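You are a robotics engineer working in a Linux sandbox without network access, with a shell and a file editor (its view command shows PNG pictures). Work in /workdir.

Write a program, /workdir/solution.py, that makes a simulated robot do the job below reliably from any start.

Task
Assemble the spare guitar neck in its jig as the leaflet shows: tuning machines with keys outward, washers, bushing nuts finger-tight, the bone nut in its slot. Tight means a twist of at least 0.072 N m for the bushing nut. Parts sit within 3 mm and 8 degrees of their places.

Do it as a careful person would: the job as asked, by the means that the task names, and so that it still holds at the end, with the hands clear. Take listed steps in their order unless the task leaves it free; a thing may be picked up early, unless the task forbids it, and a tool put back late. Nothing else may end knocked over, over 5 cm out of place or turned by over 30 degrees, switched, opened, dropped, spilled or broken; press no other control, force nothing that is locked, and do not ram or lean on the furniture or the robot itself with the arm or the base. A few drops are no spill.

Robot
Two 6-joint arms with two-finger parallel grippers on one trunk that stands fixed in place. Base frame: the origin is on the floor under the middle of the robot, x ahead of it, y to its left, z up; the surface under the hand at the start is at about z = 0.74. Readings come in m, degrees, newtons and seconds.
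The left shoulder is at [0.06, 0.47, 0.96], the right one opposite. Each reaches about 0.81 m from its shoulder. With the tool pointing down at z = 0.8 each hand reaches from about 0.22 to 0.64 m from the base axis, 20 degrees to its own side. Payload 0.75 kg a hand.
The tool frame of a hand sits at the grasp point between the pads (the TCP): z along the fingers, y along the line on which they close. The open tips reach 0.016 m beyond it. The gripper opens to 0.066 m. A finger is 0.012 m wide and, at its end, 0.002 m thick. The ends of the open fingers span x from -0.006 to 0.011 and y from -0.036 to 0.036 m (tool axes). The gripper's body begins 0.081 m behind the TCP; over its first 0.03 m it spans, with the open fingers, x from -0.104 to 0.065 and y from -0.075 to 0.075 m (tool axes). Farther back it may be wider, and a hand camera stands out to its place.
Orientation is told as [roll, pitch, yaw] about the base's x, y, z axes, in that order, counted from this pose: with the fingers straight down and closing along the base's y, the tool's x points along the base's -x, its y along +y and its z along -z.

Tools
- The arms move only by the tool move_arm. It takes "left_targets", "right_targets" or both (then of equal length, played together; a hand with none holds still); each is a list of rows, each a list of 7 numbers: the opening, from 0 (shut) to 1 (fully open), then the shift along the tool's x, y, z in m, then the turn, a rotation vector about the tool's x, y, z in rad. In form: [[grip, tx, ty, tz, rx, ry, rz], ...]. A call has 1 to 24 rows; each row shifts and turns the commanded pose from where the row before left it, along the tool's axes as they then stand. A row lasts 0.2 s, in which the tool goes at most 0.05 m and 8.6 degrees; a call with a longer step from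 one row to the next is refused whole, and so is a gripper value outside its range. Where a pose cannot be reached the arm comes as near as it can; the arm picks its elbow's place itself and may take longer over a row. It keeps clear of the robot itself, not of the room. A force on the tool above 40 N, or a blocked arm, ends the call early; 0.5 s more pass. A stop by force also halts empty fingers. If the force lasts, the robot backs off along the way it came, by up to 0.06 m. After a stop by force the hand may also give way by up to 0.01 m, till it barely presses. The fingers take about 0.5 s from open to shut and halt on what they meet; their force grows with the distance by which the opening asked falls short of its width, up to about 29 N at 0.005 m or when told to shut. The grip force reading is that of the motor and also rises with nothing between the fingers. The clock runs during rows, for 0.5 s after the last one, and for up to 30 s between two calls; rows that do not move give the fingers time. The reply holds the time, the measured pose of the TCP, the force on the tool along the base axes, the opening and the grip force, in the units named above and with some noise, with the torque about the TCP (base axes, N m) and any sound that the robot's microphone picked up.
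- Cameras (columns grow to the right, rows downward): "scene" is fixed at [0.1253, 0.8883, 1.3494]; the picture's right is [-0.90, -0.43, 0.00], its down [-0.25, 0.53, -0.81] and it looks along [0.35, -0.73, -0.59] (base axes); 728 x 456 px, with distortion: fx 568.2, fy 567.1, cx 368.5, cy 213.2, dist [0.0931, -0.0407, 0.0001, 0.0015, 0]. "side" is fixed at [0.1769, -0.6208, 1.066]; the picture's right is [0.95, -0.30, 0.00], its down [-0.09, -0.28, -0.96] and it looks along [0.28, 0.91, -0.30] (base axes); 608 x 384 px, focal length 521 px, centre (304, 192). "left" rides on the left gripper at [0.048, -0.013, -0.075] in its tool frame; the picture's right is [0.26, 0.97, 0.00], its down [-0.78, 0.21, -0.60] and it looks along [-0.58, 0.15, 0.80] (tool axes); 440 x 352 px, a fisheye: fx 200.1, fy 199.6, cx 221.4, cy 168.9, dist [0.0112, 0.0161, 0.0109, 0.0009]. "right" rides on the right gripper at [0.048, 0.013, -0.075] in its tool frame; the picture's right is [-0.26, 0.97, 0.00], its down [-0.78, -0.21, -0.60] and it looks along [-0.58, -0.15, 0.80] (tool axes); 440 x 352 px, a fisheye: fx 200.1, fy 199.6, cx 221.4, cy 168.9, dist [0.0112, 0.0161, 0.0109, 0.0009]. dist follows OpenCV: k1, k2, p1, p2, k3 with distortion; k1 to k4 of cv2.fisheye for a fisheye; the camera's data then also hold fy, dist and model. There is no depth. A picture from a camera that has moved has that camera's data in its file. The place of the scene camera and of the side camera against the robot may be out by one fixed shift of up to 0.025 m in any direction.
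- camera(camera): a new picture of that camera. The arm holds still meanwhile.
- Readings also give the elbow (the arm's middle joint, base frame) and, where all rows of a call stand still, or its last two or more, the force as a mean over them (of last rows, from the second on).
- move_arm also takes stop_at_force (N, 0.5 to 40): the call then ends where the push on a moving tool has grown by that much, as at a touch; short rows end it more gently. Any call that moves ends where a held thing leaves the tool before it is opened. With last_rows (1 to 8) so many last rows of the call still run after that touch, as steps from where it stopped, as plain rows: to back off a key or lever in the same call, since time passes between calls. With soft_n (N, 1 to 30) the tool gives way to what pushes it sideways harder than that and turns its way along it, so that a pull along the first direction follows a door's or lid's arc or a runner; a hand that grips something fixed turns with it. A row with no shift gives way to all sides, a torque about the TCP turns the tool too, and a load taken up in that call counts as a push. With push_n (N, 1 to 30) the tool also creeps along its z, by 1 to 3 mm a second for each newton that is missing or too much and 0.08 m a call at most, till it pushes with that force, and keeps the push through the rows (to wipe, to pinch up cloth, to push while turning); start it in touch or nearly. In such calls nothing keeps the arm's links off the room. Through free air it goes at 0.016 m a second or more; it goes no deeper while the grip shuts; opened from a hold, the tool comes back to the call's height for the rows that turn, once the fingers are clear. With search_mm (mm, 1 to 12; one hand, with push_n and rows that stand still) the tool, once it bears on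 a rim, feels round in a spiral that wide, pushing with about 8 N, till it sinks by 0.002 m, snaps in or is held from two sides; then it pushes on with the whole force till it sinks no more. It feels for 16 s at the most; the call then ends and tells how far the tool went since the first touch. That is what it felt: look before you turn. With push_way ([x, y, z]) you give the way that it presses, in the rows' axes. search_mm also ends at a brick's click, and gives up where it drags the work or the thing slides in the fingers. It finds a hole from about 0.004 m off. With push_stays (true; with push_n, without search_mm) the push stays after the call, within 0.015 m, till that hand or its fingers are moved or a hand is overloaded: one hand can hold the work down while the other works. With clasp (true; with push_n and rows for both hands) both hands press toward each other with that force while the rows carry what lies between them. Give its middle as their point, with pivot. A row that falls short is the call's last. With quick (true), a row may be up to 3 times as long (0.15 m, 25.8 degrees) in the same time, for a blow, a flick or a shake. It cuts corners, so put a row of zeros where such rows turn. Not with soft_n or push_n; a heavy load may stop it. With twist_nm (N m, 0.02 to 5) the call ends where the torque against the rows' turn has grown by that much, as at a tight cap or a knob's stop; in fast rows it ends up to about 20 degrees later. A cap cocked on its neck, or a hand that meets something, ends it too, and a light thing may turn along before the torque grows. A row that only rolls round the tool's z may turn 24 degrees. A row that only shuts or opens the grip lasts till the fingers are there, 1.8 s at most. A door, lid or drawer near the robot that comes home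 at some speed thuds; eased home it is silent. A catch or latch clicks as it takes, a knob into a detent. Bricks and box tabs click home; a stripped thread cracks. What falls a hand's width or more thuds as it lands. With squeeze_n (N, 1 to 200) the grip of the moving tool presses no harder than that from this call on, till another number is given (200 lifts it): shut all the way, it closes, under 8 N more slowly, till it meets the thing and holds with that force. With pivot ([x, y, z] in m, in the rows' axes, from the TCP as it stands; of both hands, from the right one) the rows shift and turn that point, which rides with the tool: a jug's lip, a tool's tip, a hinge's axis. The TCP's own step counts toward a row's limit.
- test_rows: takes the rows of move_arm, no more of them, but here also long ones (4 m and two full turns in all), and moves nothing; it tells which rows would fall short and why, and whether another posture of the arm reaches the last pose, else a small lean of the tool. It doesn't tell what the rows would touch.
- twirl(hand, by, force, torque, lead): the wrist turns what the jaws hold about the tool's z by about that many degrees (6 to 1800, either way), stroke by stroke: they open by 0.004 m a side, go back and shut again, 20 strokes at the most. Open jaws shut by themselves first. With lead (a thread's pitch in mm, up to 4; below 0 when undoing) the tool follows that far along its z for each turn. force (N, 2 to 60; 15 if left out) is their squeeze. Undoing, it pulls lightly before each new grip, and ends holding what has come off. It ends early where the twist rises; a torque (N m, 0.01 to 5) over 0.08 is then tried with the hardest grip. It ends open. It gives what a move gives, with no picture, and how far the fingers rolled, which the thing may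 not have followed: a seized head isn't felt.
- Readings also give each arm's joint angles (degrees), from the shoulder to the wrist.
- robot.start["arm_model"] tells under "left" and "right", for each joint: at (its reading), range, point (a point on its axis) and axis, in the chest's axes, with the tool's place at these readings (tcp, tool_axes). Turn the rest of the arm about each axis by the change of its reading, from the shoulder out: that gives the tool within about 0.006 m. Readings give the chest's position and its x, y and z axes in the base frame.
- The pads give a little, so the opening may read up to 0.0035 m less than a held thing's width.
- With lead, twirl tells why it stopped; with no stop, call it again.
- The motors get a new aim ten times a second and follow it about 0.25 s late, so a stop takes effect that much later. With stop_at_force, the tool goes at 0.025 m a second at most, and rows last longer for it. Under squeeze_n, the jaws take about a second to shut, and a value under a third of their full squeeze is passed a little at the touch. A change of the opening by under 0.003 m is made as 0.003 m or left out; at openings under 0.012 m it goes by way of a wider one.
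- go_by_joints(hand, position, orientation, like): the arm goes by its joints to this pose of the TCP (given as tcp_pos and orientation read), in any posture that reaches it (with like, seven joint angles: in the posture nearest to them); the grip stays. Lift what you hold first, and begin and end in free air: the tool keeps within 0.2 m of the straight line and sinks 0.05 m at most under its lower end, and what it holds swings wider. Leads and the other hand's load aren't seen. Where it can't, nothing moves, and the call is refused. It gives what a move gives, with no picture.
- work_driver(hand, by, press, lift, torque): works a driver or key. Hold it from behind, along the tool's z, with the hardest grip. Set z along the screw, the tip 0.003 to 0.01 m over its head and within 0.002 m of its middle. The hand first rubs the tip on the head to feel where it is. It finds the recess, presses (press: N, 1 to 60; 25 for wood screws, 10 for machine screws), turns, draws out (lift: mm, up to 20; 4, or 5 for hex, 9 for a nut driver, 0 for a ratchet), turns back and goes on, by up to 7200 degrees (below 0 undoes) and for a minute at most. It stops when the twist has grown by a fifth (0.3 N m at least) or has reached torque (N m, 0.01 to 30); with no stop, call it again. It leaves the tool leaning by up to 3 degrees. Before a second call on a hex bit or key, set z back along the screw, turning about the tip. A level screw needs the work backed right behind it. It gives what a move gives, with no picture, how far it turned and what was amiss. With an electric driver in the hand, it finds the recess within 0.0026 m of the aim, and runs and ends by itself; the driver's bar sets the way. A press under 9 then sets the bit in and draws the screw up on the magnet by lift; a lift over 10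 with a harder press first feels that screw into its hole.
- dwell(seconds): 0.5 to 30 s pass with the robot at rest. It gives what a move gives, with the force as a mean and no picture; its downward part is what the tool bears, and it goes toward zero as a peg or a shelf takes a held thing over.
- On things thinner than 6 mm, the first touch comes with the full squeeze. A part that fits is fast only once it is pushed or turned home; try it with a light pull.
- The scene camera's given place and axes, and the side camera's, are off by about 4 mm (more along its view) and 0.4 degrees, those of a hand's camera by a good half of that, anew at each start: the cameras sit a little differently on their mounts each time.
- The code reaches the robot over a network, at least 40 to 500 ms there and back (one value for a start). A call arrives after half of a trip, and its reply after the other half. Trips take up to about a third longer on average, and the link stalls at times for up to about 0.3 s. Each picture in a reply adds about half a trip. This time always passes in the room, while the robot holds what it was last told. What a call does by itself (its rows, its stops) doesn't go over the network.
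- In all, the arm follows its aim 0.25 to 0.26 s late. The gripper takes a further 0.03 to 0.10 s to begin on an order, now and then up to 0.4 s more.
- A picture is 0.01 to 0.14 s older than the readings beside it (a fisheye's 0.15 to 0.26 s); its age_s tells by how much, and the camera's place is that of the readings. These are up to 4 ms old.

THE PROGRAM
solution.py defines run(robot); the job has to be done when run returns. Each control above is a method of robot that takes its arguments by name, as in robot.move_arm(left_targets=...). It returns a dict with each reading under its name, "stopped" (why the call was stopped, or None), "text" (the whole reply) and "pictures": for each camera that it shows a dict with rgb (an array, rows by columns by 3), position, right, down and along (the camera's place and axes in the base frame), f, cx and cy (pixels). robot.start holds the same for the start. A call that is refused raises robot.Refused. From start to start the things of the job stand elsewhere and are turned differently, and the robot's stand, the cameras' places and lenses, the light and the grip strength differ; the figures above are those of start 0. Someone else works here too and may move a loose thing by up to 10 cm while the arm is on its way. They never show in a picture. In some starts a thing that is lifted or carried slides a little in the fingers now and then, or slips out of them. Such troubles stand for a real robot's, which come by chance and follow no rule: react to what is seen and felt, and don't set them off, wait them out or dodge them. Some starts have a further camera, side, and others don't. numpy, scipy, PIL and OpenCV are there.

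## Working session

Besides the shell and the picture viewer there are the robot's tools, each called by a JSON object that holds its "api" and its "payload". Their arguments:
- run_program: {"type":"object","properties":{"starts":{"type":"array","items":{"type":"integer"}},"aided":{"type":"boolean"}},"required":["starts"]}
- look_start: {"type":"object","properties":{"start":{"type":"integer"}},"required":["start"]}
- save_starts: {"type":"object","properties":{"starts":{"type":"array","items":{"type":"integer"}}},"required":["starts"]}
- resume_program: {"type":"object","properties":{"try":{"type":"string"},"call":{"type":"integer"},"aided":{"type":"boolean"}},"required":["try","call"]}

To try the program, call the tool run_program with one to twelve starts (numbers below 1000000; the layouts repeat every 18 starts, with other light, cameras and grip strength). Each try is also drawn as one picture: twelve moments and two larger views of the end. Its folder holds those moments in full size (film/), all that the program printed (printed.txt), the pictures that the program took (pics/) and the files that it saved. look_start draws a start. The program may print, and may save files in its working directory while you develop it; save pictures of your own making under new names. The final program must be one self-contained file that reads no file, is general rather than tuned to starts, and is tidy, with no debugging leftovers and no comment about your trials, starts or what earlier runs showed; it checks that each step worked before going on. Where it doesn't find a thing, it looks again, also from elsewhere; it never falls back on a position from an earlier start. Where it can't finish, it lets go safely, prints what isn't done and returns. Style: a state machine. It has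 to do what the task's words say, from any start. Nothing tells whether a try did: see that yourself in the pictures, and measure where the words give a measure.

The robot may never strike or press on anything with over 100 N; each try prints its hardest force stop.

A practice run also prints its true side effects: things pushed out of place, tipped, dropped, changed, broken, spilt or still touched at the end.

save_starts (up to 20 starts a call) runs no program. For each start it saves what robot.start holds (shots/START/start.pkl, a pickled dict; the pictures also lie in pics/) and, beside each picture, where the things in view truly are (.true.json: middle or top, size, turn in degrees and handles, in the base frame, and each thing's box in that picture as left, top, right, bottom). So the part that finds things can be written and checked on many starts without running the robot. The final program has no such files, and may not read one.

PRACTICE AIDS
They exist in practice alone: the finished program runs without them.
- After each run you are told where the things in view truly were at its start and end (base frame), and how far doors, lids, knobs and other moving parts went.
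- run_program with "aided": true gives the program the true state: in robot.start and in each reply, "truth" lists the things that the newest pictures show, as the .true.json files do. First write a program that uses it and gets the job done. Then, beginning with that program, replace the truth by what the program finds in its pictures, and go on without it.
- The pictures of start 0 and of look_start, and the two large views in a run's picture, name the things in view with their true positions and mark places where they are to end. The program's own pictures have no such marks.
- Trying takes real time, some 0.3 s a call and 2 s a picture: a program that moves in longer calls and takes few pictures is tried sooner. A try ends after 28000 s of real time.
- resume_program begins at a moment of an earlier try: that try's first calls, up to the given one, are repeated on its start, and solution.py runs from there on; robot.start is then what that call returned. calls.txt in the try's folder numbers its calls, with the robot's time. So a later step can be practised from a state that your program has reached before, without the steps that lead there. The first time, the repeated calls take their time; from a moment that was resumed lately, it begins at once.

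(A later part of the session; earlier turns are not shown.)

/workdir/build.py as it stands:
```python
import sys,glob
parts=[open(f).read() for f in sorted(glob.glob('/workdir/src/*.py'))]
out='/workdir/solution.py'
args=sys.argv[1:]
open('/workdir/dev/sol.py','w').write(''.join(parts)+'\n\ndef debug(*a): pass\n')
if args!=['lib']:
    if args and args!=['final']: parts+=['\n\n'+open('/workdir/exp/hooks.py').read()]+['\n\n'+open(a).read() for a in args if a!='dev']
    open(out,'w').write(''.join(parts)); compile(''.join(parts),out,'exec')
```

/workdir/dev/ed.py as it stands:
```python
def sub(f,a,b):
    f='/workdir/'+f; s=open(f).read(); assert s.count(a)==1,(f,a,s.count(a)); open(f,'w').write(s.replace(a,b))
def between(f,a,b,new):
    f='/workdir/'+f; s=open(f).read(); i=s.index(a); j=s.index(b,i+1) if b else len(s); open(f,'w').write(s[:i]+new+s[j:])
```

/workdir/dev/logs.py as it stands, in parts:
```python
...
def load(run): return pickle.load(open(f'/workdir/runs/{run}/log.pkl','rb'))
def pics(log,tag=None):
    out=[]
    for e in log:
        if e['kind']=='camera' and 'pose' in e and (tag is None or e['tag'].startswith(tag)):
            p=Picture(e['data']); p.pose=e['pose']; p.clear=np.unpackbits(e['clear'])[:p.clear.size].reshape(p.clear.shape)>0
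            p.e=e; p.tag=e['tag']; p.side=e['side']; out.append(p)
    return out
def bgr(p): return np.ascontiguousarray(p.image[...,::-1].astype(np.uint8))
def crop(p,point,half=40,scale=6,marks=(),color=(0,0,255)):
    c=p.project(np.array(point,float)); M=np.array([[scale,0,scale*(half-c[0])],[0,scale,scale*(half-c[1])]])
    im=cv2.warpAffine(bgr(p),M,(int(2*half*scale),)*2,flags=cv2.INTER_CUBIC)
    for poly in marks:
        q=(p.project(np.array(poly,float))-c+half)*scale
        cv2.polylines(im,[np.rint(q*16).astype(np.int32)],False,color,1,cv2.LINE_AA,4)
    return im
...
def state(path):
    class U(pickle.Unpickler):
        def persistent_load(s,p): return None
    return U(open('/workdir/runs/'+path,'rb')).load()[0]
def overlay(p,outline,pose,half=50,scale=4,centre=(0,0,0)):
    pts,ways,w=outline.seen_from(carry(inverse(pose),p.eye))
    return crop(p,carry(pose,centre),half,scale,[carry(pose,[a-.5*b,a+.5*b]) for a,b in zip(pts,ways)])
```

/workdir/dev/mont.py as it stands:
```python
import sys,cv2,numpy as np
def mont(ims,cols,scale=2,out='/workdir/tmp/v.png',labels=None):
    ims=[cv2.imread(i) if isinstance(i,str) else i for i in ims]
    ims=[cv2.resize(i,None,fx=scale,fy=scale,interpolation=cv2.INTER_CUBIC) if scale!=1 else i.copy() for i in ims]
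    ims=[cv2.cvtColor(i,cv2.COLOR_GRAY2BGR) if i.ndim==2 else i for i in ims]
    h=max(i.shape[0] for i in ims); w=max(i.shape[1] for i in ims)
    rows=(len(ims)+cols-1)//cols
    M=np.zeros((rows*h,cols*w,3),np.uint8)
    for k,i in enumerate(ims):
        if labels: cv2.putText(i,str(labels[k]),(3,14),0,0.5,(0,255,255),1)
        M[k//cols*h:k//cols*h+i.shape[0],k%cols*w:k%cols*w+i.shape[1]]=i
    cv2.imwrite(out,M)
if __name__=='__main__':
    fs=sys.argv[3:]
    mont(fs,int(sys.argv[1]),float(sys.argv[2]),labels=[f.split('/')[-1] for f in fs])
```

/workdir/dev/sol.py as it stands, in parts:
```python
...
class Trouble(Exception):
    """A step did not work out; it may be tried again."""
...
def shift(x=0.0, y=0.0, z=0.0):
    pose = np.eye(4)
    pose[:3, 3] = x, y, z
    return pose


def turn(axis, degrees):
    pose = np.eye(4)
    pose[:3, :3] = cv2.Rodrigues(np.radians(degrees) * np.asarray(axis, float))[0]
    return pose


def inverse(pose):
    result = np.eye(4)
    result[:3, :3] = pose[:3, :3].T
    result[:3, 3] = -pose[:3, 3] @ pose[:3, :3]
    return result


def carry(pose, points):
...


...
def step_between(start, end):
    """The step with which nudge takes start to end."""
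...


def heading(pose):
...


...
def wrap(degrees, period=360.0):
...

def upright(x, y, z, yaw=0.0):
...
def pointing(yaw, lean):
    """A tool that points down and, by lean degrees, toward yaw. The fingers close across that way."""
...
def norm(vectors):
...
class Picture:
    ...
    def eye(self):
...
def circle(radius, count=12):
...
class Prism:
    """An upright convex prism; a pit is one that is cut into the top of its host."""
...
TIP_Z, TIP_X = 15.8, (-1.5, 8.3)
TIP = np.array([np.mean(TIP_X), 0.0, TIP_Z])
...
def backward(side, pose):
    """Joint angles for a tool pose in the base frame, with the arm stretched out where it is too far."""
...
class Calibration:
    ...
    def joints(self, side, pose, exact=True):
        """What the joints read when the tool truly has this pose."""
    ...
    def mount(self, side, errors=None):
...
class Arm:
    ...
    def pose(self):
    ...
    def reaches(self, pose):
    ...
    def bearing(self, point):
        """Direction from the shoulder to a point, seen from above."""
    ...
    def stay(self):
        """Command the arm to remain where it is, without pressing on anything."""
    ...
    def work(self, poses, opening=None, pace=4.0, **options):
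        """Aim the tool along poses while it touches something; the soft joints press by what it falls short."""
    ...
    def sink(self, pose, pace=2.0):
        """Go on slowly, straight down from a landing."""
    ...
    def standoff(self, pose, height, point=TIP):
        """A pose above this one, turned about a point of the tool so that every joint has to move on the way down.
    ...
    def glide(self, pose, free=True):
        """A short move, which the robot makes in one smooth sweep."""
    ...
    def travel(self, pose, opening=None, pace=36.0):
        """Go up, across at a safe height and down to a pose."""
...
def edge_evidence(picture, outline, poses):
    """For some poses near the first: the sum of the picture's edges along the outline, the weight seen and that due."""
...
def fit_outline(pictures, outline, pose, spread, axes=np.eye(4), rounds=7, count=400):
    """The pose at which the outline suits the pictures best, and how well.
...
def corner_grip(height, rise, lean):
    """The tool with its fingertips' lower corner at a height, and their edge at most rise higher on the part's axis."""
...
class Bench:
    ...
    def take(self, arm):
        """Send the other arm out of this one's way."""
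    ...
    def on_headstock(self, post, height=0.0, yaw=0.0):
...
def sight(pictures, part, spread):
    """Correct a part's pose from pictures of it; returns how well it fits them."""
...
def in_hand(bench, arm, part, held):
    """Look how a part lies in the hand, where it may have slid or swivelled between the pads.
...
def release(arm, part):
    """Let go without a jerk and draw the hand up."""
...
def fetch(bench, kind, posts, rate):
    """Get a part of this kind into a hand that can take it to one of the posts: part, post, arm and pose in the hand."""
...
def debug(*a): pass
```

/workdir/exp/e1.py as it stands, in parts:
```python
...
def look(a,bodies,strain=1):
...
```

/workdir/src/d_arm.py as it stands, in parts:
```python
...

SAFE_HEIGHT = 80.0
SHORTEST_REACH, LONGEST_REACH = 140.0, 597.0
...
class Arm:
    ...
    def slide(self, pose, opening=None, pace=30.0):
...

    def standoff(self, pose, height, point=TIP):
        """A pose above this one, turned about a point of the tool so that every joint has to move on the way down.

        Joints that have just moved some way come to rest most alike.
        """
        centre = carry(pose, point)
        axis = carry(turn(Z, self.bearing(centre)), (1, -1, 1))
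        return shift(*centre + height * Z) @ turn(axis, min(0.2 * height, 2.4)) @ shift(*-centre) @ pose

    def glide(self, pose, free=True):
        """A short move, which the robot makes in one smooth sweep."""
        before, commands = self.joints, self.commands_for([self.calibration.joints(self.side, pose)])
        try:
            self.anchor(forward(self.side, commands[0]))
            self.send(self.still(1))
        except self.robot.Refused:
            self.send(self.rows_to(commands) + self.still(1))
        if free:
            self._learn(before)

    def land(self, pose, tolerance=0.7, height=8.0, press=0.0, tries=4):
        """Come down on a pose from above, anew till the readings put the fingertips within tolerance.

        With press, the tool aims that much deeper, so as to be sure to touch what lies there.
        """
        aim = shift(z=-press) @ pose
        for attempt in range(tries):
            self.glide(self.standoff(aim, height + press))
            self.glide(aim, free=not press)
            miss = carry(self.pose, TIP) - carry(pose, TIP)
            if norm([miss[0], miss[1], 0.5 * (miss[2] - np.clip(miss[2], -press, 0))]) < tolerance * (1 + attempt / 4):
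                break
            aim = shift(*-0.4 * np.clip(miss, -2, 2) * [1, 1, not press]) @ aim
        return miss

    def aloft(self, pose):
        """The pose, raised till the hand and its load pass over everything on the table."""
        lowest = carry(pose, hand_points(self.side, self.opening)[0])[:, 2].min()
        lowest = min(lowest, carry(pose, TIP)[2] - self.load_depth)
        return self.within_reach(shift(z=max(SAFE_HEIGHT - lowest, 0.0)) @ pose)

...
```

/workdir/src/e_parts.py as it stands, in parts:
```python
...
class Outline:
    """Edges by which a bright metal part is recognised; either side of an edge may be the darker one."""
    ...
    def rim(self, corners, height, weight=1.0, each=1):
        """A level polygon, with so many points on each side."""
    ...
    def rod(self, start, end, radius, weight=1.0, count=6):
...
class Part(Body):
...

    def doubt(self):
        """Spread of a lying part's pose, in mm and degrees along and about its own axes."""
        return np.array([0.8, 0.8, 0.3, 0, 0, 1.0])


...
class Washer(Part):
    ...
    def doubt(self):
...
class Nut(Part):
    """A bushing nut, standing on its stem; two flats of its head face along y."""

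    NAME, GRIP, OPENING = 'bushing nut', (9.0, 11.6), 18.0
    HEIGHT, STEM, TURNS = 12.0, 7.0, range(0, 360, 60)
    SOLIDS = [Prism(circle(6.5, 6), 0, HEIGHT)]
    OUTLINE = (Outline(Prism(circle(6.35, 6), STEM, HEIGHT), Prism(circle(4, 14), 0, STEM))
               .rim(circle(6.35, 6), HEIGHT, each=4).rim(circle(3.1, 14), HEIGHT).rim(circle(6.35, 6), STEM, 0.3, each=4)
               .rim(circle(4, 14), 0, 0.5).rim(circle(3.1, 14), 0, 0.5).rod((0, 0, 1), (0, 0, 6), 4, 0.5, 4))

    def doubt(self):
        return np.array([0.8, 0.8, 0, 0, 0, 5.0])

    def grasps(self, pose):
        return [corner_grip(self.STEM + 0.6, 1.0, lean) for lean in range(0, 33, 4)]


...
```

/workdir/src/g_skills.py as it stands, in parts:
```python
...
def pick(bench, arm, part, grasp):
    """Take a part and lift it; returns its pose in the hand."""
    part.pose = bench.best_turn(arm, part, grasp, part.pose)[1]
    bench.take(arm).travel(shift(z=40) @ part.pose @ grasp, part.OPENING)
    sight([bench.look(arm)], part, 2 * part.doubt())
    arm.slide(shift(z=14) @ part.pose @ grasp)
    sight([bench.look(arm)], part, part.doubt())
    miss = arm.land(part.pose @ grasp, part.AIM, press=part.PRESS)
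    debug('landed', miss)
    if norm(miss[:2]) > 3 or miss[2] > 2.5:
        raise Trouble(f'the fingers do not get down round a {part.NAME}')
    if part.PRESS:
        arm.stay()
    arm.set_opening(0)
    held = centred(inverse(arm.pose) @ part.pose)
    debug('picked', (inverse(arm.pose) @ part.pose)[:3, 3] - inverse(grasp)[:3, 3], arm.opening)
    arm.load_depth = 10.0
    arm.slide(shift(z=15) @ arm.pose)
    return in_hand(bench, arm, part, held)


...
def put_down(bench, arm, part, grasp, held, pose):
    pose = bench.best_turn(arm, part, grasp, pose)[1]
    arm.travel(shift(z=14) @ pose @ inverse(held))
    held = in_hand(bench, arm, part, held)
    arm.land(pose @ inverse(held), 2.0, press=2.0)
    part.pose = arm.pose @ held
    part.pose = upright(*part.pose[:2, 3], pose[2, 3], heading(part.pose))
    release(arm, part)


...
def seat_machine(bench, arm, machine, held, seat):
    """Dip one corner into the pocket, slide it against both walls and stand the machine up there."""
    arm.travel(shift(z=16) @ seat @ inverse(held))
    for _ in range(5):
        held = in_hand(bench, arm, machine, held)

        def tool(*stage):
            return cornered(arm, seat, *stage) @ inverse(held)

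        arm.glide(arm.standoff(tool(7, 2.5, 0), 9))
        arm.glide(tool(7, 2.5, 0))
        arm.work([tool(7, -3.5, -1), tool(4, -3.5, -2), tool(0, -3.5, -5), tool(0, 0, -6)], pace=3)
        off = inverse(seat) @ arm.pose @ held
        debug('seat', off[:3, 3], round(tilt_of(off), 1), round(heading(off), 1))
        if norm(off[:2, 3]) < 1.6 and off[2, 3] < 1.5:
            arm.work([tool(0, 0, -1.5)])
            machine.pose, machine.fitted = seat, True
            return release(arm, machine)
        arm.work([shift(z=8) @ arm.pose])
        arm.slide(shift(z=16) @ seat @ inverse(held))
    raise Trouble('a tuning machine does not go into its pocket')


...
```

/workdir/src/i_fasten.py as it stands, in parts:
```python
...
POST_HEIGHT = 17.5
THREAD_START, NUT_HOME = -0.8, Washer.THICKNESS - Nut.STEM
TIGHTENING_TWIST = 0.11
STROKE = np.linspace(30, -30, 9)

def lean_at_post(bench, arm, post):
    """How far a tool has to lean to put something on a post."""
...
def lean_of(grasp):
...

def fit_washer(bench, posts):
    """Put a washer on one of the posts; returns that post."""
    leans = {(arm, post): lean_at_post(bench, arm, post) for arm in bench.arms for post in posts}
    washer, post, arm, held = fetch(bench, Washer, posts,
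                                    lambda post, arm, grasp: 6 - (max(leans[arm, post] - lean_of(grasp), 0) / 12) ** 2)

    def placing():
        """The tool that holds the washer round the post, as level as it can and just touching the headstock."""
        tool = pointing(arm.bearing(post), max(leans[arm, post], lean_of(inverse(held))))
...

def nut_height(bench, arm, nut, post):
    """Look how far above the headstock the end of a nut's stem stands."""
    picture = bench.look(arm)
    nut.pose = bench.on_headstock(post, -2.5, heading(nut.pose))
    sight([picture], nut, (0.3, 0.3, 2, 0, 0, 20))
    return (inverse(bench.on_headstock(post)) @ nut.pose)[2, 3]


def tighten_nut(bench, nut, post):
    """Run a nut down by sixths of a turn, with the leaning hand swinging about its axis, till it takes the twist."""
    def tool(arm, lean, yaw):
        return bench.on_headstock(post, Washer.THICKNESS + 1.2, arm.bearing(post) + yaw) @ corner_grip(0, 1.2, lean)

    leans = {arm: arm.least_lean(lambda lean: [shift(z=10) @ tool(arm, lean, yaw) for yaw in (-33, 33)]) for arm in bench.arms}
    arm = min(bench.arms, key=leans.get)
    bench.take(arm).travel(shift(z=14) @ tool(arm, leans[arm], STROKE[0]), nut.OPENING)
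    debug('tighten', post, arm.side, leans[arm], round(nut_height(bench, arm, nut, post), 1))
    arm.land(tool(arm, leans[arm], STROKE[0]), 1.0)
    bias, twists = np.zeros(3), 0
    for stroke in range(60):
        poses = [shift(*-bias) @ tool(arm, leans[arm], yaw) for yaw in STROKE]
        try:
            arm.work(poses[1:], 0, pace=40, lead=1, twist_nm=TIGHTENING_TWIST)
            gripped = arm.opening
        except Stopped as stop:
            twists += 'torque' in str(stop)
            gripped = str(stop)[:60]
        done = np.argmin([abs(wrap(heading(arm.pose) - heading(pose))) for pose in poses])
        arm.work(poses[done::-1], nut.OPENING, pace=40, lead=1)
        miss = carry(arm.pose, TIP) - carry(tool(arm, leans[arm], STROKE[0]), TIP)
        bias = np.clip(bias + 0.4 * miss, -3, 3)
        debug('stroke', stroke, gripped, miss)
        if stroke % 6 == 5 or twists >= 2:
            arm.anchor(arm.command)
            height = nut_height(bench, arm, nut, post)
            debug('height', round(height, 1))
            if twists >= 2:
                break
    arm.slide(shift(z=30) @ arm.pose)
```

```bash
cd /workdir && cat > tmp/e.py <<'E'
import sys; sys.path.insert(0,'/workdir/dev')
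from ed import *
between('src/e_parts.py','    OUTLINE = (Outline(Prism(circle(6.35','    def doubt(','''    OUTLINE = (Outline(Prism(circle(5.95, 6), 7.5, HEIGHT), Prism(circle(3.85, 14), 0, 7.5))
               .rim(circle(5.95, 6), HEIGHT, each=4).rim(circle(3.05, 14), HEIGHT, 2).rim(circle(6.2, 6), 7.5, 0.3, each=4)
               .rim(circle(3.9, 14), 0, 0.7).rim(circle(3.05, 14), 0).rod((0, 0, 1), (0, 0, 6), 3.9, 0.5, 4))

''')
between('src/i_fasten.py','def fit_washer(','def nut_height(','''def over_post(bench, arm, part, held, post, attitude):
    """Bring a held ring down till a post's top stands in it, aiming round about if it lands on that top.

    The tool has the attitude that suits the ring's pose in the hand. Returns that pose.
    """
    top = bench.on_headstock(post, POST_HEIGHT, arm.bearing(post))

    def tool(x, y, z):
        return top @ shift(x, y, z) @ attitude(held) @ shift(*-held[:3, 3])

    arm.travel(tool(0, 0, 9))
    for x, y in AIMS:
        held = in_hand(bench, arm, part, held)
        entered = tool(x, y, -6)
        if not arm.reaches(entered):
            break
        for height in (14, 8):
            arm.glide(arm.standoff(entered, height, held[:3, 3]))
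        hover = inverse(top) @ arm.pose @ held
        arm.glide(entered, free=False)
        debug('over', (x, y), hover[:3, 3], (inverse(top) @ arm.pose @ held)[:3, 3])
        if (inverse(top) @ arm.pose @ held)[2, 3] < -3.5:
            return held
        arm.glide(shift(z=9) @ arm.pose)
    raise Trouble(f'a {part.NAME} does not go over its post')


def fit_washer(bench, posts):
    """Put a washer on one of the posts; returns that post."""
    leans = {(arm, post): lean_at_post(bench, arm, post) for arm in bench.arms for post in posts}
    washer, post, arm, held = fetch(bench, Washer, posts,
                                    lambda post, arm, grasp: 6 - (max(leans[arm, post] - lean_of(grasp), 0) / 12) ** 2)
    held = over_post(bench, arm, washer, held, post, lambda held: pointing(0, max(leans[arm, post], lean_of(inverse(held)))))
    lowest = carry(arm.pose, np.r_[carry(held, washer.solids[0].lower), [(x, 0, TIP_Z) for x in TIP_X]])[:, 2].min()
    arm.sink(shift(*bench.on_headstock(post)[:3, 3] - [*(arm.pose @ held)[:2, 3], lowest]) @ arm.pose)
    release(arm, washer)
    picture = bench.look(arm)
    washer.pose = bench.on_headstock(post)
    sight([picture], washer, (1, 1, 0, 0, 0, 0))
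    if norm((washer.pose - bench.on_headstock(post))[:3, 3]) > 2.5:
        raise Trouble('a washer has missed its post')
    washer.fitted = True
    return post


def start_nut(bench, posts):
    """Set a nut on one of the posts and start its thread; returns the nut and the post."""
    leans = {(arm, post): lean_at_post(bench, arm, post) for arm in bench.arms for post in posts}
    nut, post, arm, held = fetch(bench, Nut, posts,
                                 lambda post, arm, grasp: (lean_of(grasp) > leans[arm, post] - 1) * (6 - lean_of(grasp) / 12))
    held = over_post(bench, arm, nut, held, post, lambda held: pointing(0, lean_of(inverse(held))))
    foot = upright(*(arm.pose @ held)[:2, 3], bench.on_headstock(post)[2, 3], heading(arm.pose @ held))

    def tool(height, yaw=0.0):
        return foot @ upright(0, 0, height, yaw) @ inverse(held)

    def depth():
        return (inverse(foot) @ arm.pose @ held)[2, 3]

    arm.sink(tool(-3))
    debug('sunk', (inverse(foot) @ arm.pose @ held)[:3, 3])
    swing = [yaw for yaw in STROKE if arm.reaches(shift(z=3) @ tool(0, yaw))]
    for attempt in range(4):
        arm.work([tool(-5 - 2 * attempt, yaw) for yaw in [yaw for yaw in swing[::-1] if yaw > 0 or attempt] + swing[1:]], pace=40)
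        debug('swing', len(swing), round(depth(), 1))
        if depth() < THREAD_START + 1.2:
            break
    arm.stay()
    nut.pose, nut.fitted = bench.on_headstock(post, THREAD_START, heading(arm.pose @ held)), True
    release(arm, nut)
    return nut, post


''')
sub('src/i_fasten.py','''STROKE = np.linspace''','''AIMS = [(-0.6, 0), (-0.6, 0), (-1.4, 0), (-0.6, 1), (-0.6, -1), (0.3, 0), (-1.8, 1), (-1.8, -1), (0.6, 1.2), (0.6, -1.2),
        (-2.8, 0), (1.6, 0), (-0.6, 2), (-0.6, -2)]
STROKE = np.linspace''')
E
python3 tmp/e.py; python3 build.py exp/e1.py exp/common.py exp/wk.py exp/u7.py
```

```text
(no output)
```

{"api": "resume_program", "payload": {"try": "037_start0", "call": 384, "aided": true}}

```text
start 0: the program ran to its end; ended at 1088 s after 131 calls; force stops 0; side effects: nk neck is still touched; picture: runs/041_start0/film.png
truly, at the start (base frame, m): guitar neck middle [0.633, 0.215, 0.775], turned -90.0 degrees; tuning machine middle [0.39, 0.483, 0.76], turned 97.0 degrees; washer middle [0.383, 0.117, 0.749], turned -96.0 degrees; tuning machine middle [0.358, 0.346, 0.76], turned -98.0 degrees; washer middle [0.375, 0.076, 0.749], turned -71.0 degrees; tuning machine middle [0.436, 0.217, 0.76], turned 27.0 degrees; washer middle [0.403, 0.043, 0.757], turned -90.0 degrees; tuning machine middle [0.403, 0.398, 0.76], turned -80.0 degrees; washer middle [0.403, 0.007, 0.757], turned -90.0 degrees; tuning machine middle [0.433, 0.559, 0.76], turned -110.0 degrees; washer middle [0.363, -0.029, 0.749], turned -91.0 degrees; tuning machine middle [0.347, 0.27, 0.76], turned -62.0 degrees; washer middle [0.403, -0.065, 0.757], turned -90.0 degrees; bone nut middle [0.383, -0.103, 0.76], turned -90.0 degrees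; bushing nut middle [0.364, 0.44, 0.746], turned 124.0 degrees; bushing nut middle [0.604, 0.255, 0.746], turned -33.0 degrees
truly, at the end (base frame, m): guitar neck middle [0.518, 0.214, 0.783], turned -90.0 degrees; tuning machine middle [0.48, -0.065, 0.78], turned 90.0 degrees; washer middle [0.496, 0.015, 0.786], turned -119.0 degrees; tuning machine middle [0.554, -0.065, 0.78], turned -90.0 degrees; washer middle [0.54, 0.015, 0.786], turned -135.0 degrees; tuning machine middle [0.554, 0.015, 0.781], turned -91.0 degrees; washer middle [0.54, -0.024, 0.786], turned -96.0 degrees; tuning machine middle [0.48, 0.015, 0.78], turned 89.0 degrees; washer middle [0.541, -0.065, 0.786], turned -103.0 degrees; tuning machine middle [0.48, -0.025, 0.78], turned 89.0 degrees; washer middle [0.495, -0.065, 0.786], turned -101.0 degrees; tuning machine middle [0.554, -0.025, 0.78], turned -90.0 degrees; washer middle [0.494, -0.024, 0.786], turned -98.0 degrees; bone nut middle [0.383, -0.103, 0.76], turned -90.0 degrees; bushing nut middle [0.54, 0.015, 0.786], turned 109.0 degrees; bushing nut middle [0.604, 0.255, 0.746], turned -33.0 degrees
== checkpoint started call 413 t=784
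TROUBLE a bushing nut is not where it was
== checkpoint nuts call 515 t=1088
```

```bash
cd /workdir && cat runs/041_start0/debug.txt | tr -s ' '
```

```text
387 sight bushing nut [-0.2 -0.8 -0. -0. 0. -4.5] 1.16
389 sight bushing nut [-0.9 0.3 -0. -0. 0. -1. ] 1.02
389 fetch bushing nut [-152.4 465.3 -0. ] (23.0, 40.0) left 24 None
391 sight bushing nut [-0.2 -0.3 -0. -0. 0. -1.9] 1.19
393 sight bushing nut [-0.3 0.4 -0. -0. 0. -1.5] 1.18
397 landed [-0.4 0.6 -0.2]
398 picked [-0.5 0.4 -0. ] 10.5
400 in hand [-0.7 0.1 0.2 0. 4.3 -0. ] 124 124
402 in hand [ 0.1 -0. 0.1 0. 0. 0. ] 106 139
408 over (-0.6, 0) [-1.6 0.4 0.5] [-0.7 0. -6. ]
409 sunk [ 0.9 -0.1 -0.2]
410 swing 9 -0.5
415 sight bushing nut [ 0.2 -0.2 1.9 -0. 0. 1.5] 0.69
415 tighten (23.0, 40.0) left 24 -0.6
433 stroke 0 11.1 [-0.5 1.2 -2.1]
435 stroke 1 10.3 [-1.6 0.1 -2. ]
437 stroke 2 10.5 [-1.3 0.5 -1.1]
439 stroke 3 10.3 [-0.7 0.7 -0.8]
441 stroke 4 10.3 [ 0.3 -0.1 -0.1]
443 stroke 5 10.5 [-0.2 0.9 -0.8]
445 sight bushing nut [-0.3 0. 1.3 -0. 0. 3.9] 0.64
445 height -1.2
447 stroke 6 10.3 [ 0.3 -0.7 -0.6]
449 stroke 7 10.3 [0.5 0.1 0.1]
451 stroke 8 10.5 [ 0.6 -1.5 0.2]
453 stroke 9 10.3 [ 0.2 -0.8 0.4]
455 stroke 10 10.3 [ 0.8 -0.4 0.4]
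457 stroke 11 10.5 [-0.3 -0.8 -0.2]
459 sight bushing nut [-0. -0.2 0.7 -0. 0. 2.1] 0.45
459 height -1.8
461 stroke 12 10.3 [-0.5 0. -0.5]
463 stroke 13 10.3 [-0.7 0.8 0.1]
465 stroke 14 10.5 [-0.9 0.5 -0.2]
467 stroke 15 10.3 [0. 0.4 0.5]
469 stroke 16 10.3 [-0.2 0.4 0.5]
471 stroke 17 10.5 [0.6 0.5 0. ]
473 sight bushing nut [ 0.2 0.1 -0.5 -0. 0. -2.6] 0.45
473 height -3.0
475 stroke 18 10.3 [-0.2 -0.1 -0.9]
477 stroke 19 10.3 [-0.3 -0.6 0.4]
479 stroke 20 10.5 [ 0.5 -0.2 -0.4]
481 stroke 21 10.3 [ 0.6 -0.9 -0.4]
483 stroke 22 10.3 [0.5 0.3 0.1]
485 stroke 23 10.5 [ 0.1 -0.6 -0. ]
487 sight bushing nut [ 0. -0.2 -1.2 -0. 0. -5.8] 0.53
487 height -3.7
489 stroke 24 10.3 [-0.3 0.4 0.3]
491 stroke 25 10.3 [ 0.9 0.7 -0.3]
493 stroke 26 10.5 [-0.8 0. 0.1]
495 stroke 27 10.3 [ 0.4 -0.5 0.6]
497 stroke 28 10.3 [-0.3 -0.7 -0.2]
499 stroke 29 10.5 [-0.1 0. -0.7]
501 sight bushing nut [ 0.3 0.1 -2.2 -0. 0. 1.8] 0.36
501 height -4.7
503 stroke 30 10.3 [-0.6 0.5 -0. ]
505 stroke 31 10.3 [-0.3 0.6 0.2]
507 stroke 32 10.5 [-0.5 0. -0.2]
509 stroke 33 10.3 [0.5 0.6 0.2]
511 stroke 34 10.3 [ 0.3 -1.4 0.8]
513 stroke 35 10.5 [-0.6 -0.1 0.4]
515 sight bushing nut [ 0.1 -0.1 -1.4 -0. 0. 0.3] 0.11
```

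```bash
cd /workdir && cat > tmp/a.py <<'E'
import sys; sys.path.insert(0,'/workdir/dev')
from logs import *
b=state('041_start0/state_515.pkl'); ims=[];lab=[]
P=pics(load('041_start0')); T=b.on_headstock((23,40))
for p in P:
    if p.e['n']>=415: ims.append(crop(p,carry(T,(0,0,6)),30,5)); lab.append(p.e['n'])
ims.append(cv2.resize(bgr(P[-1]),None,fx=.68,fy=.68)); lab.append('')
mont(ims,4,1,labels=lab)
print([ (e['n'],e['kind']) for e in load('041_start0') if 415<e.get('n',0)<434])
E
python3 tmp/a.py; tail -3 runs/041_start0/calls.txt | cut -c1-200
```

```text
[(416, 'go_by_joints'), (417, 'move_arm'), (418, 'go_by_joints'), (419, 'move_arm'), (420, 'go_by_joints'), (421, 'move_arm'), (422, 'go_by_joints'), (423, 'move_arm'), (424, 'go_by_joints'), (425, 'move_arm'), (426, 'go_by_joints'), (427, 'move_arm'), (428, 'go_by_joints'), (429, 'move_arm'), (430, 'go_by_joints'), (431, 'move_arm'), (432, 'move_arm'), (433, 'move_arm')]
513 1086.8 s move_arm
514 1087.8 s go_by_joints
515 1088.2 s camera
```

View /workdir/tmp/v.png

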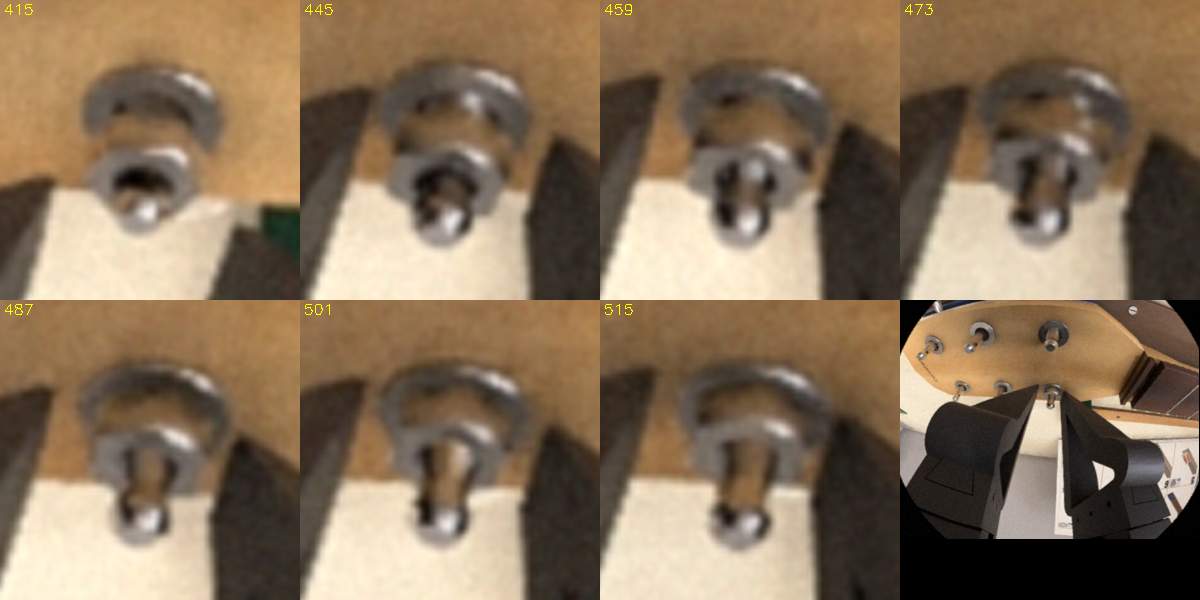

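```bash
cd /workdir && cat > tmp/a.py <<'E'
import sys; sys.path.insert(0,'/workdir/dev')
from logs import *
b=state('041_start0/state_515.pkl'); arm=b.left; post=(23,40)
log=load('041_start0')
goal=b.on_headstock(post,3,arm.bearing(post)+30)@corner_grip(0,1.2,24); gj=b.calibration.joints('left',goal)
for e in log:
    if 415<e.get('n',0)<434 and e['kind']=='move_arm': print(e['n'],carry(e['pose'],TIP)-carry(goal,TIP),np.degrees(e['joints']-gj),np.degrees(e['joints']-backward('left',e['command'])),e['ways'])
O=Outline(Prism(circle(2.5),0,22)).rim(circle(5.95,6),12,each=4).rim(circle(3.05,14),12)
T=b.on_headstock(post,-2.5,arm.bearing(post)+30)
for p in pics(log):
    if p.e['n']>=415:
        Q,s=fit_outline([p],O,T,(.3,.3,2,0,0,20)); d=inverse(b.on_headstock(post,0,arm.bearing(post)+30))@Q; print(p.e['n'],d[:3,3],round(wrap(heading(d),60)),round(s,2))
E
python3 tmp/a.py
```

```text
417 [0.46 0.83 8.86] [-0.76 -2.05  3.    3.24 -1.47 -3.79] [ 0.27  2.32  0.42 -0.29  0.03  0.35] [-1. -1.  1.  1. -1. -1.]
419 [-0.82 -3.24  6.2 ] [-0.43 -0.51 -0.04  0.51  0.21 -0.21] [-0.56  0.1   0.75  0.31  0.19 -0.39] [ 1.  1. -1. -1.  1.  1.]
421 [1.79 2.04 7.96] [-0.63 -2.    3.11  3.38 -1.67 -3.97] [ 0.32  2.34  0.29 -0.16  0.06  0.21] [-1. -1.  1.  1. -1. -1.]
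423 [-0.5   0.41 -2.15] [-0.   -0.07  0.47 -0.13 -0.23  0.09] [-0.3   0.51  0.89 -0.21  0.04 -0.11] [ 1.  1. -1. -1.  1.  1.]
425 [1.47 1.34 8.95] [-0.65 -1.93  2.75  3.19 -1.37 -3.45] [ 0.34  2.36  0.17 -0.35  0.16  0.67] [-1. -1.  1.  1. -1. -1.]
427 [-0.78  1.2  -2.34] [ 0.01 -0.47  1.33  0.01 -0.76 -0.07] [-0.27  0.1   2.   -0.17 -0.69 -0.21] [ 1.  1. -1. -1.  1.  1.]
429 [1.18 0.5  8.96] [-0.79 -1.59  2.06  3.34 -0.86 -3.56] [ 0.26  2.5  -0.05 -0.2   0.37  0.57] [-1. -1.  1.  1. -1. -1.]
431 [ 0.59  0.84 -2.02] [-0.07  0.3  -0.25  0.4   0.28 -0.07] [-0.33  0.6   1.    0.22 -0.08 -0.26] [ 1.  1. -1. -1.  1.  1.]
432 [-1.09 -1.13  0.15] [  7.99  -0.4    0.83 -30.43  -0.62  78.82] [-0.26  0.    1.88  0.15 -0.81 -0.14] [ 1.  1. -1. -1.  1.  1.]
433 [-0.53  1.17 -2.13] [-0.08 -0.27  0.92  0.34 -0.42 -0.46] [ 0.27  0.23  1.77 -0.04 -0.54  0.14] [-1.  1. -1.  1.  1. -1.]
415 [ 0.12 -0.28 -0.7 ] 4 0.85
445 [-0.32  0.05 -0.98] 5 0.96
459 [ 0.13  0.01 -1.86] 6 0.57
473 [ 0.23 -0.02 -2.95] 4 0.62
487 [-0.46 -0.09 -3.22] 3 0.63
501 [ 0.03 -0.3  -4.23] 12 0.55
515 [-0.02 -0.35 -4.51] 6 0.54
```

```bash
cd /workdir && cat > tmp/e.py <<'E'
import sys; sys.path.insert(0,'/workdir/dev')
from ed import *
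between('src/d_arm.py','    def standoff(','    def glide(','''    def standoff(self, pose, height=APPROACH, point=TIP):
        """A pose above this one, turned about a point of the tool so that every joint has to move on the way down.

        Joints that have just moved some way come to rest most alike.
        """
        centre = carry(pose, point)
        axis = carry(turn(Z, self.bearing(centre)), (1, -1, 1))
        return shift(*centre + height * Z) @ turn(axis, 0.2 * height) @ shift(*-centre) @ pose

''')
between('src/d_arm.py','    def land(','    def aloft(','''    def approach(self, pose, point=TIP):
        """Come to rest just above a pose, with every joint already on its way there."""
        first = self.standoff(pose, APPROACH, point)
        if norm(step_between(self.pose, first) * [1, 1, 1, 200, 200, 200]) > 5:
            self.glide(first)
        self.glide(self.standoff(pose, APPROACH / 2, point))

    def land(self, pose, tolerance=0.7, press=0.0, tries=4):
        """Come down on a pose from above, anew till the readings put the fingertips within tolerance.

        With press, the tool aims that much deeper, so as to be sure to touch what lies there.
        """
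        aim = shift(z=-press) @ pose
        for attempt in range(tries):
            self.approach(aim)
            self.glide(aim, free=False)
            miss = carry(self.pose, TIP) - carry(pose, TIP)
            if norm([miss[0], miss[1], 0.5 * (miss[2] - np.clip(miss[2], -press, 0))]) < tolerance * (1 + attempt / 4):
                break
            aim = shift(*-0.4 * np.clip(miss, -2, 2) * [1, 1, not press and miss[2] < 2]) @ aim
        return miss

''')
sub('src/d_arm.py','SAFE_HEIGHT = 80.0','SAFE_HEIGHT, APPROACH = 80.0, 15.0')
sub('src/g_skills.py','''    arm.slide(shift(z=14) @ part.pose @ grasp)
''','''    arm.slide(arm.standoff(part.pose @ grasp))
''')
sub('src/g_skills.py','''    arm.travel(shift(z=14) @ pose @ inverse(held))
''','''    arm.travel(arm.standoff(pose @ inverse(held)))
''')
sub('src/g_skills.py','''        arm.glide(arm.standoff(tool(7, 2.5, 0), 9))
        arm.glide(tool(7, 2.5, 0))
''','''        arm.approach(tool(7, 2.5, 0))
        arm.glide(tool(7, 2.5, 0), free=False)
''')
sub('src/i_fasten.py','''        for height in (14, 8):
            arm.glide(arm.standoff(entered, height, held[:3, 3]))
''','''        arm.approach(entered, held[:3, 3])
''')
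sub('src/i_fasten.py','''    arm.travel(tool(0, 0, 9))
''','''    arm.travel(arm.standoff(tool(0, 0, -6), point=held[:3, 3]))
''')
sub('src/i_fasten.py','''        arm.glide(shift(z=9) @ arm.pose)
''','''        arm.glide(arm.standoff(entered, point=held[:3, 3]))
''')
between('src/i_fasten.py','def nut_height(','def tighten_nut(','''def nut_height(bench, arm, nut, post):
    """Look how far above the headstock the end of a nut's stem stands."""
    expected = bench.on_headstock(post, (THREAD_START + NUT_HOME) / 2, heading(nut.pose))
    nut.pose, score = fit_outline([bench.look(arm)], Nut.ON_POST, expected, (0.3, 0.3, 2, 0, 0, 20))
    height = (inverse(bench.on_headstock(post)) @ nut.pose)[2, 3]
    debug('height', height, round(wrap(heading(nut.pose) - heading(arm.pose), 60)), round(100 * score))
    return height


''')
sub('src/i_fasten.py','''    bench.take(arm).travel(shift(z=14) @ tool(arm, leans[arm], STROKE[0]), nut.OPENING)
    debug('tighten', post, arm.side, leans[arm], round(nut_height(bench, arm, nut, post), 1))
    arm.land(tool(arm, leans[arm], STROKE[0]), 1.0)
''','''    first = shift(z=1.5) @ tool(arm, leans[arm], STROKE[0])
    bench.take(arm).travel(arm.standoff(first), nut.OPENING + 4)
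    debug('tighten', post, arm.side, leans[arm], round(nut_height(bench, arm, nut, post), 1))
    debug('landed', arm.land(first, 2.0))
''')
sub('src/i_fasten.py','''            debug('height', round(height, 1))
''','')
sub('src/e_parts.py','''.rod((0, 0, 1), (0, 0, 6), 3.9, 0.5, 4))
''','''.rod((0, 0, 1), (0, 0, 6), 3.9, 0.5, 4))
    ON_POST = Outline(Prism(circle(2.5), 0, 22)).rim(circle(5.95, 6), HEIGHT, each=4).rim(circle(3.05, 14), HEIGHT)
''')
E
python3 tmp/e.py; python3 build.py exp/e1.py exp/common.py exp/wk.py exp/u7.py
```

```text
(no output)
```

{"api": "resume_program", "payload": {"try": "037_start0", "call": 384, "aided": true}}

```text
start 0: the program ran to its end; ended at 1808 s after 388 calls; force stops 0; side effects: none; picture: runs/042_start0/film.png
truly, at the start (base frame, m): guitar neck middle [0.633, 0.215, 0.775], turned -90.0 degrees; tuning machine middle [0.39, 0.483, 0.76], turned 97.0 degrees; washer middle [0.383, 0.117, 0.749], turned -96.0 degrees; tuning machine middle [0.358, 0.346, 0.76], turned -98.0 degrees; washer middle [0.375, 0.076, 0.749], turned -71.0 degrees; tuning machine middle [0.436, 0.217, 0.76], turned 27.0 degrees; washer middle [0.403, 0.043, 0.757], turned -90.0 degrees; tuning machine middle [0.403, 0.398, 0.76], turned -80.0 degrees; washer middle [0.403, 0.007, 0.757], turned -90.0 degrees; tuning machine middle [0.433, 0.559, 0.76], turned -110.0 degrees; washer middle [0.363, -0.029, 0.749], turned -91.0 degrees; tuning machine middle [0.347, 0.27, 0.76], turned -62.0 degrees; washer middle [0.403, -0.065, 0.757], turned -90.0 degrees; bone nut middle [0.383, -0.103, 0.76], turned -90.0 degrees; bushing nut middle [0.364, 0.44, 0.746], turned 124.0 degrees; bushing nut middle [0.604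, 0.255, 0.746], turned -33.0 degrees
truly, at the end (base frame, m): guitar neck middle [0.518, 0.214, 0.783], turned -90.0 degrees; tuning machine middle [0.48, -0.065, 0.78], turned 90.0 degrees; washer middle [0.494, 0.015, 0.786], turned -161.0 degrees; tuning machine middle [0.554, -0.065, 0.78], turned -90.0 degrees; washer middle [0.54, 0.015, 0.786], turned -111.0 degrees; tuning machine middle [0.554, 0.015, 0.781], turned -91.0 degrees; washer middle [0.54, -0.025, 0.786], turned -124.0 degrees; tuning machine middle [0.48, 0.015, 0.781], turned 89.0 degrees; washer middle [0.541, -0.064, 0.786], turned -105.0 degrees; tuning machine middle [0.48, -0.025, 0.78], turned 89.0 degrees; washer middle [0.495, -0.065, 0.786], turned -98.0 degrees; tuning machine middle [0.554, -0.025, 0.781], turned -90.0 degrees; washer middle [0.496, -0.025, 0.786], turned -99.0 degrees; bone nut middle [0.383, -0.103, 0.76], turned -90.0 degrees; bushing nut middle [0.54, 0.015, 0.785], turned 92.0 degrees; bushing nut middle [0.494, 0.015, 0.785], turned -89.0 degrees
== checkpoint started call 415 t=786
== checkpoint started call 541 t=1135
== checkpoint started call 673 t=1476
== checkpoint nuts call 772 t=1808
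```

```bash
cd /workdir && grep -v 'stroke [0-9]* 10\.[0-9]' runs/042_start0/debug.txt | tr -s ' ' | cut -c1-120; grep -c . runs/042_start0/debug.txt; grep -o 'sound.*' runs/042_start0/printed.txt | head
```

```text
387 sight bushing nut [-0.2 -0.8 -0. -0. 0. -4.5] 1.16
389 sight bushing nut [-0.9 0.3 -0. -0. 0. -1.1] 1.04
389 fetch bushing nut [-152.4 465.3 -0. ] (23.0, 40.0) left 24 None
391 sight bushing nut [-0.2 -0.3 -0. -0. 0. -1.9] 1.05
393 sight bushing nut [-0.3 0.3 -0. -0. 0. -1.8] 1.15
399 landed [-0.1 -0.3 0.6]
400 picked [-0.2 -1.1 0.2] 10.5
402 in hand [0.3 0. 0.4 0. 0. 0. ] 86 135
404 in hand [-0.1 -0. -0.2 0. 0. 0. ] 98 143
410 over (-0.6, 0) [-0.6 0.9 1.6] [-0.1 -0.1 -4.6]
411 sunk [ 0.8 0.2 -0.3]
412 swing 9 -0.2
417 height -0.4 -7 81
417 tighten (23.0, 40.0) left 24 -0.4
421 landed [-0.6 -0.2 -0.2]
435 height -1.4 2 74
449 height -2.2 4 82
463 height -2.8 4 52
477 height -3.4 5 54
491 height -4.2 12 65
505 height -4.6 5 64
508 stroke 36 stopped in row 5 (left hand): the torque grew by the amount [ 1.1 -0.4 1.7]
510 stroke 37 4.6 [-1.1 -0.1 -0.5]
513 stroke 38 stopped in row 5 (left hand): the torque grew by the amount [1.7 1.3 0.3]
515 height -4.7 4 49
516 fetch bushing nut [-73. 19. 0.] (23.0, 0.0) right 20 None
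519 sight bushing nut [-0.3 0.4 -0. -0. 0. -1.8] 1.08
521 sight bushing nut [ 0.1 0.1 -0. -0. 0. 0. ] 1.09
525 landed [-0.4 -0.5 0.2]
526 picked [-0.2 0.9 -0. ] 10.5
528 in hand [-1. 0. 0. -0. 5.1 -0. ] 123 123
530 in hand [ 0.9 0.1 -0. 0. -4.8 -0. ] 119 119
536 over (-0.6, 0) [-1.9 0.1 1.1] [-0.5 -0.1 -6.3]
537 sunk [ 0.7 -0.2 -0.6]
538 swing 9 -0.8
543 height -0.4 -13 98
543 tighten (23.0, 0.0) right 22 -0.4
547 landed [-0.5 -0.7 -0.4]
561 height -1.1 -6 91
575 height -2.0 1 92
589 height -2.4 1 84
603 height -3.2 2 77
617 height -3.8 5 52
631 height -4.7 -1 59
634 stroke 36 stopped in row 5 (right hand): the torque grew by the amount [-0.1 1.1 -0.8]
637 stroke 37 stopped in row 5 (right hand): the torque grew by the amount [ 0. 0.4 -0.1]
639 height -4.7 -11 53
640 fetch bushing nut [ 86.3 280.8 -0. ] (-23.0, 40.0) left 12 None
643 sight bushing nut [-0. 0.2 -0. -0. 0. -4.4] 1.09
645 sight bushing nut [-0.3 0.4 -0. -0. 0. -1.5] 1.28
657 landed [-0.6 -0. -0.4]
658 picked [0.1 0.2 0. ] 10.5
660 in hand [ 1. -0.1 0.9 0. 0. 0. ] 87 108
662 in hand [-1.8 -0. -0.3 0. 7.9 0. ] 114 114
668 over (-0.6, 0) [-1. -0.1 -0.6] [-1.2 -0.5 -6.5]
669 sunk [ 0.9 0.2 -0.1]
670 swing 9 -0.4
675 height -0.4 -6 64
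675 tighten (-23.0, 40.0) left 12 -0.4
679 landed [-0.6 1.2 -1.9]
693 height -0.8 2 98
707 height -1.8 -3 73
721 height -3.6 -10 63
735 height -4.3 -13 66
749 height -4.7 -14 55
763 height -5.3 -14 59
766 stroke 36 stopped in row 5 (left hand): the torque grew by the amount [ 0.6 1.6 -0.7]
769 stroke 37 stopped in row 5 (left hand): the torque grew by the amount [-1.5 -0.8 -0.3]
771 height -5.6 -12 73
177
```

View /workdir/runs/042_start0/film.png

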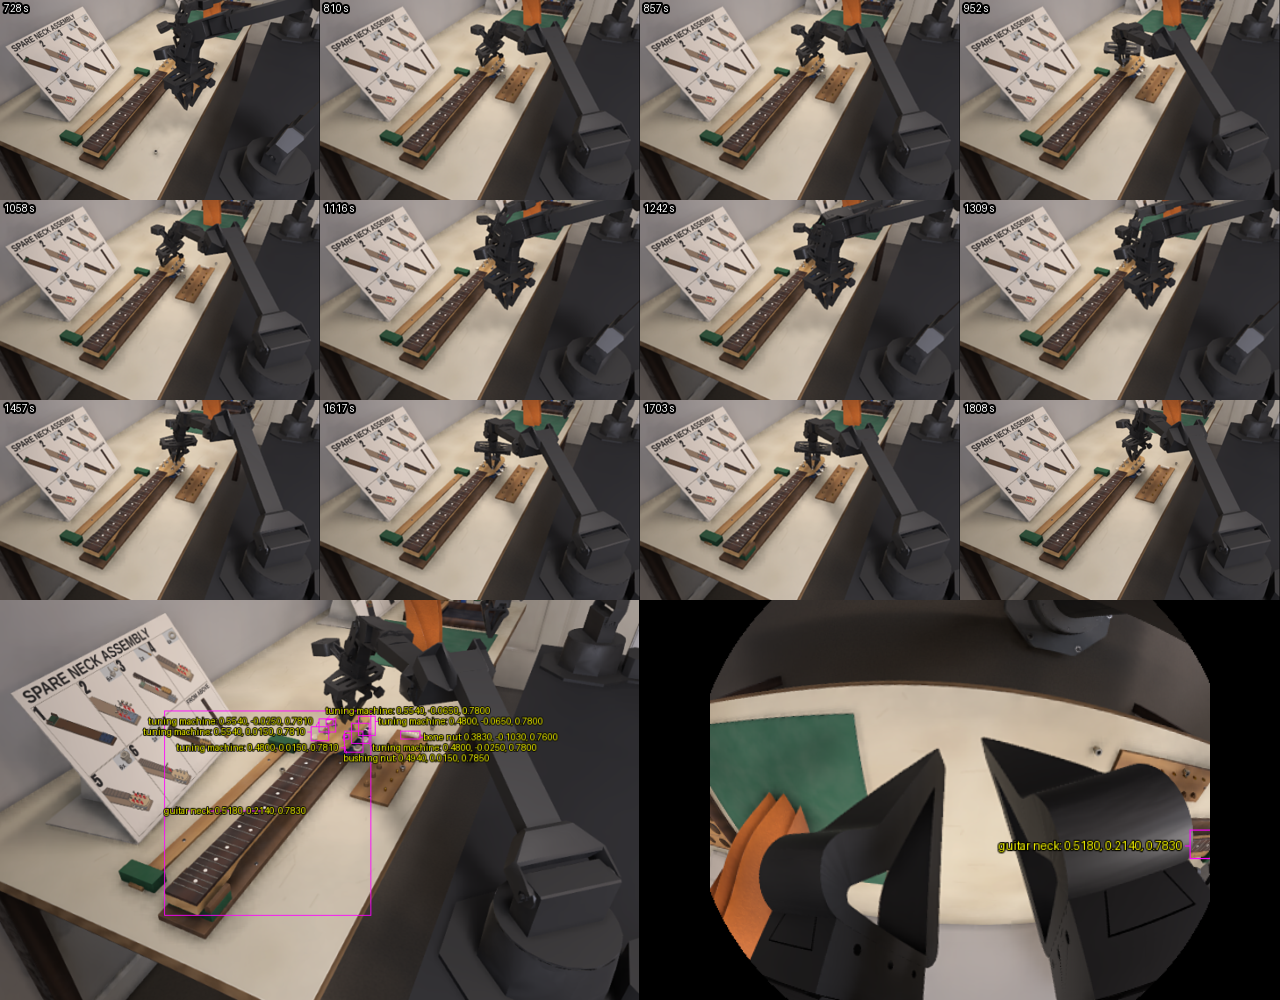

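```bash
cd /workdir
cat > tmp/a.py <<'E'
import sys; sys.path.insert(0,'/workdir/dev')
from logs import *
log=load('042_start0'); P={p.e['n']:p for p in pics(log)}
b=state('042_start0/state_772.pkl'); ims=[]
for n,lean in[(402,24),(404,24),(528,20),(660,12)]:
    p=P[n]; held=inverse(corner_grip(7.6,1,lean)); m=b.calibration.mount(p.side); tool=p.pose@inverse(m)
    pinch = carry(held, carry(inverse(held), TIP - 2 * Z) * Z); ray = pinch - m[:3, 3]
    axes = inverse(held) @ shift(*pinch) @ turn(Y, np.degrees(np.arctan2(ray[0], ray[2])))
    for sp in[(1,.15,0,0,0,0),(1.5,.15,0,0,18,0)]:
        T,s=fit_outline([p],Nut.OUTLINE,tool@held,sp,axes); print(n,round(s,2),step_between(np.eye(4),inverse(tool@held)@T)*[1,1,1,57,57,57],np.ravel(edge_evidence(p,Nut.OUTLINE,T[None])))
        ims.append(overlay(p,Nut.OUTLINE,T,22,6,(0,0,6)))
    print(np.array([edge_evidence(p,Nut.OUTLINE,(tool@held@axes@shift(x)@inverse(axes))[None])[0][0] for x in np.arange(-1.5,1.6,.25)]).round())
mont(ims,4,1)
E
python3 tmp/a.py
```

```text
402 0.87 [ 0.33 -0.02  0.41  0.    0.    0.  ] [43.05 49.5  63.8 ]
402 1.05 [-0.64 -0.01 -0.41 -0.    1.51  0.  ] [52.64 50.3  63.8 ]
[17. 18. 18. 29. 44. 59. 69. 68. 54. 41. 32. 21. 13.]
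404 0.98 [ 0.21 -0.06  0.26  0.    0.    0.  ] [48.64 49.5  63.8 ]
404 0.95 [-0.95 -0.07 -0.56 -0.    2.45  0.  ] [47.67 50.3  63.8 ]
[12. 16. 18. 29. 41. 53. 64. 71. 62. 48. 37. 26. 15.]
528 0.68 [ 0.51 -0.02  0.54  0.    0.    0.  ] [33.6 49.7 63.3]
528 0.89 [-1.86  0.01 -0.17 -0.    8.16  0.  ] [46.41 52.3  63.8 ]
[21. 23. 20. 33. 47. 58. 65. 60. 49. 31. 17. 10.  7.]
660 0.88 [ 0.97 -0.06  0.82  0.    0.    0.  ] [42.01 48.   62.8 ]
660 0.92 [-1.06  0.02  0.27 -0.    6.96  0.  ] [44.48 48.2  63.3 ]
[31. 42. 51. 55. 51. 44. 32. 19. 11. 12. 11.  8.  7.]
```

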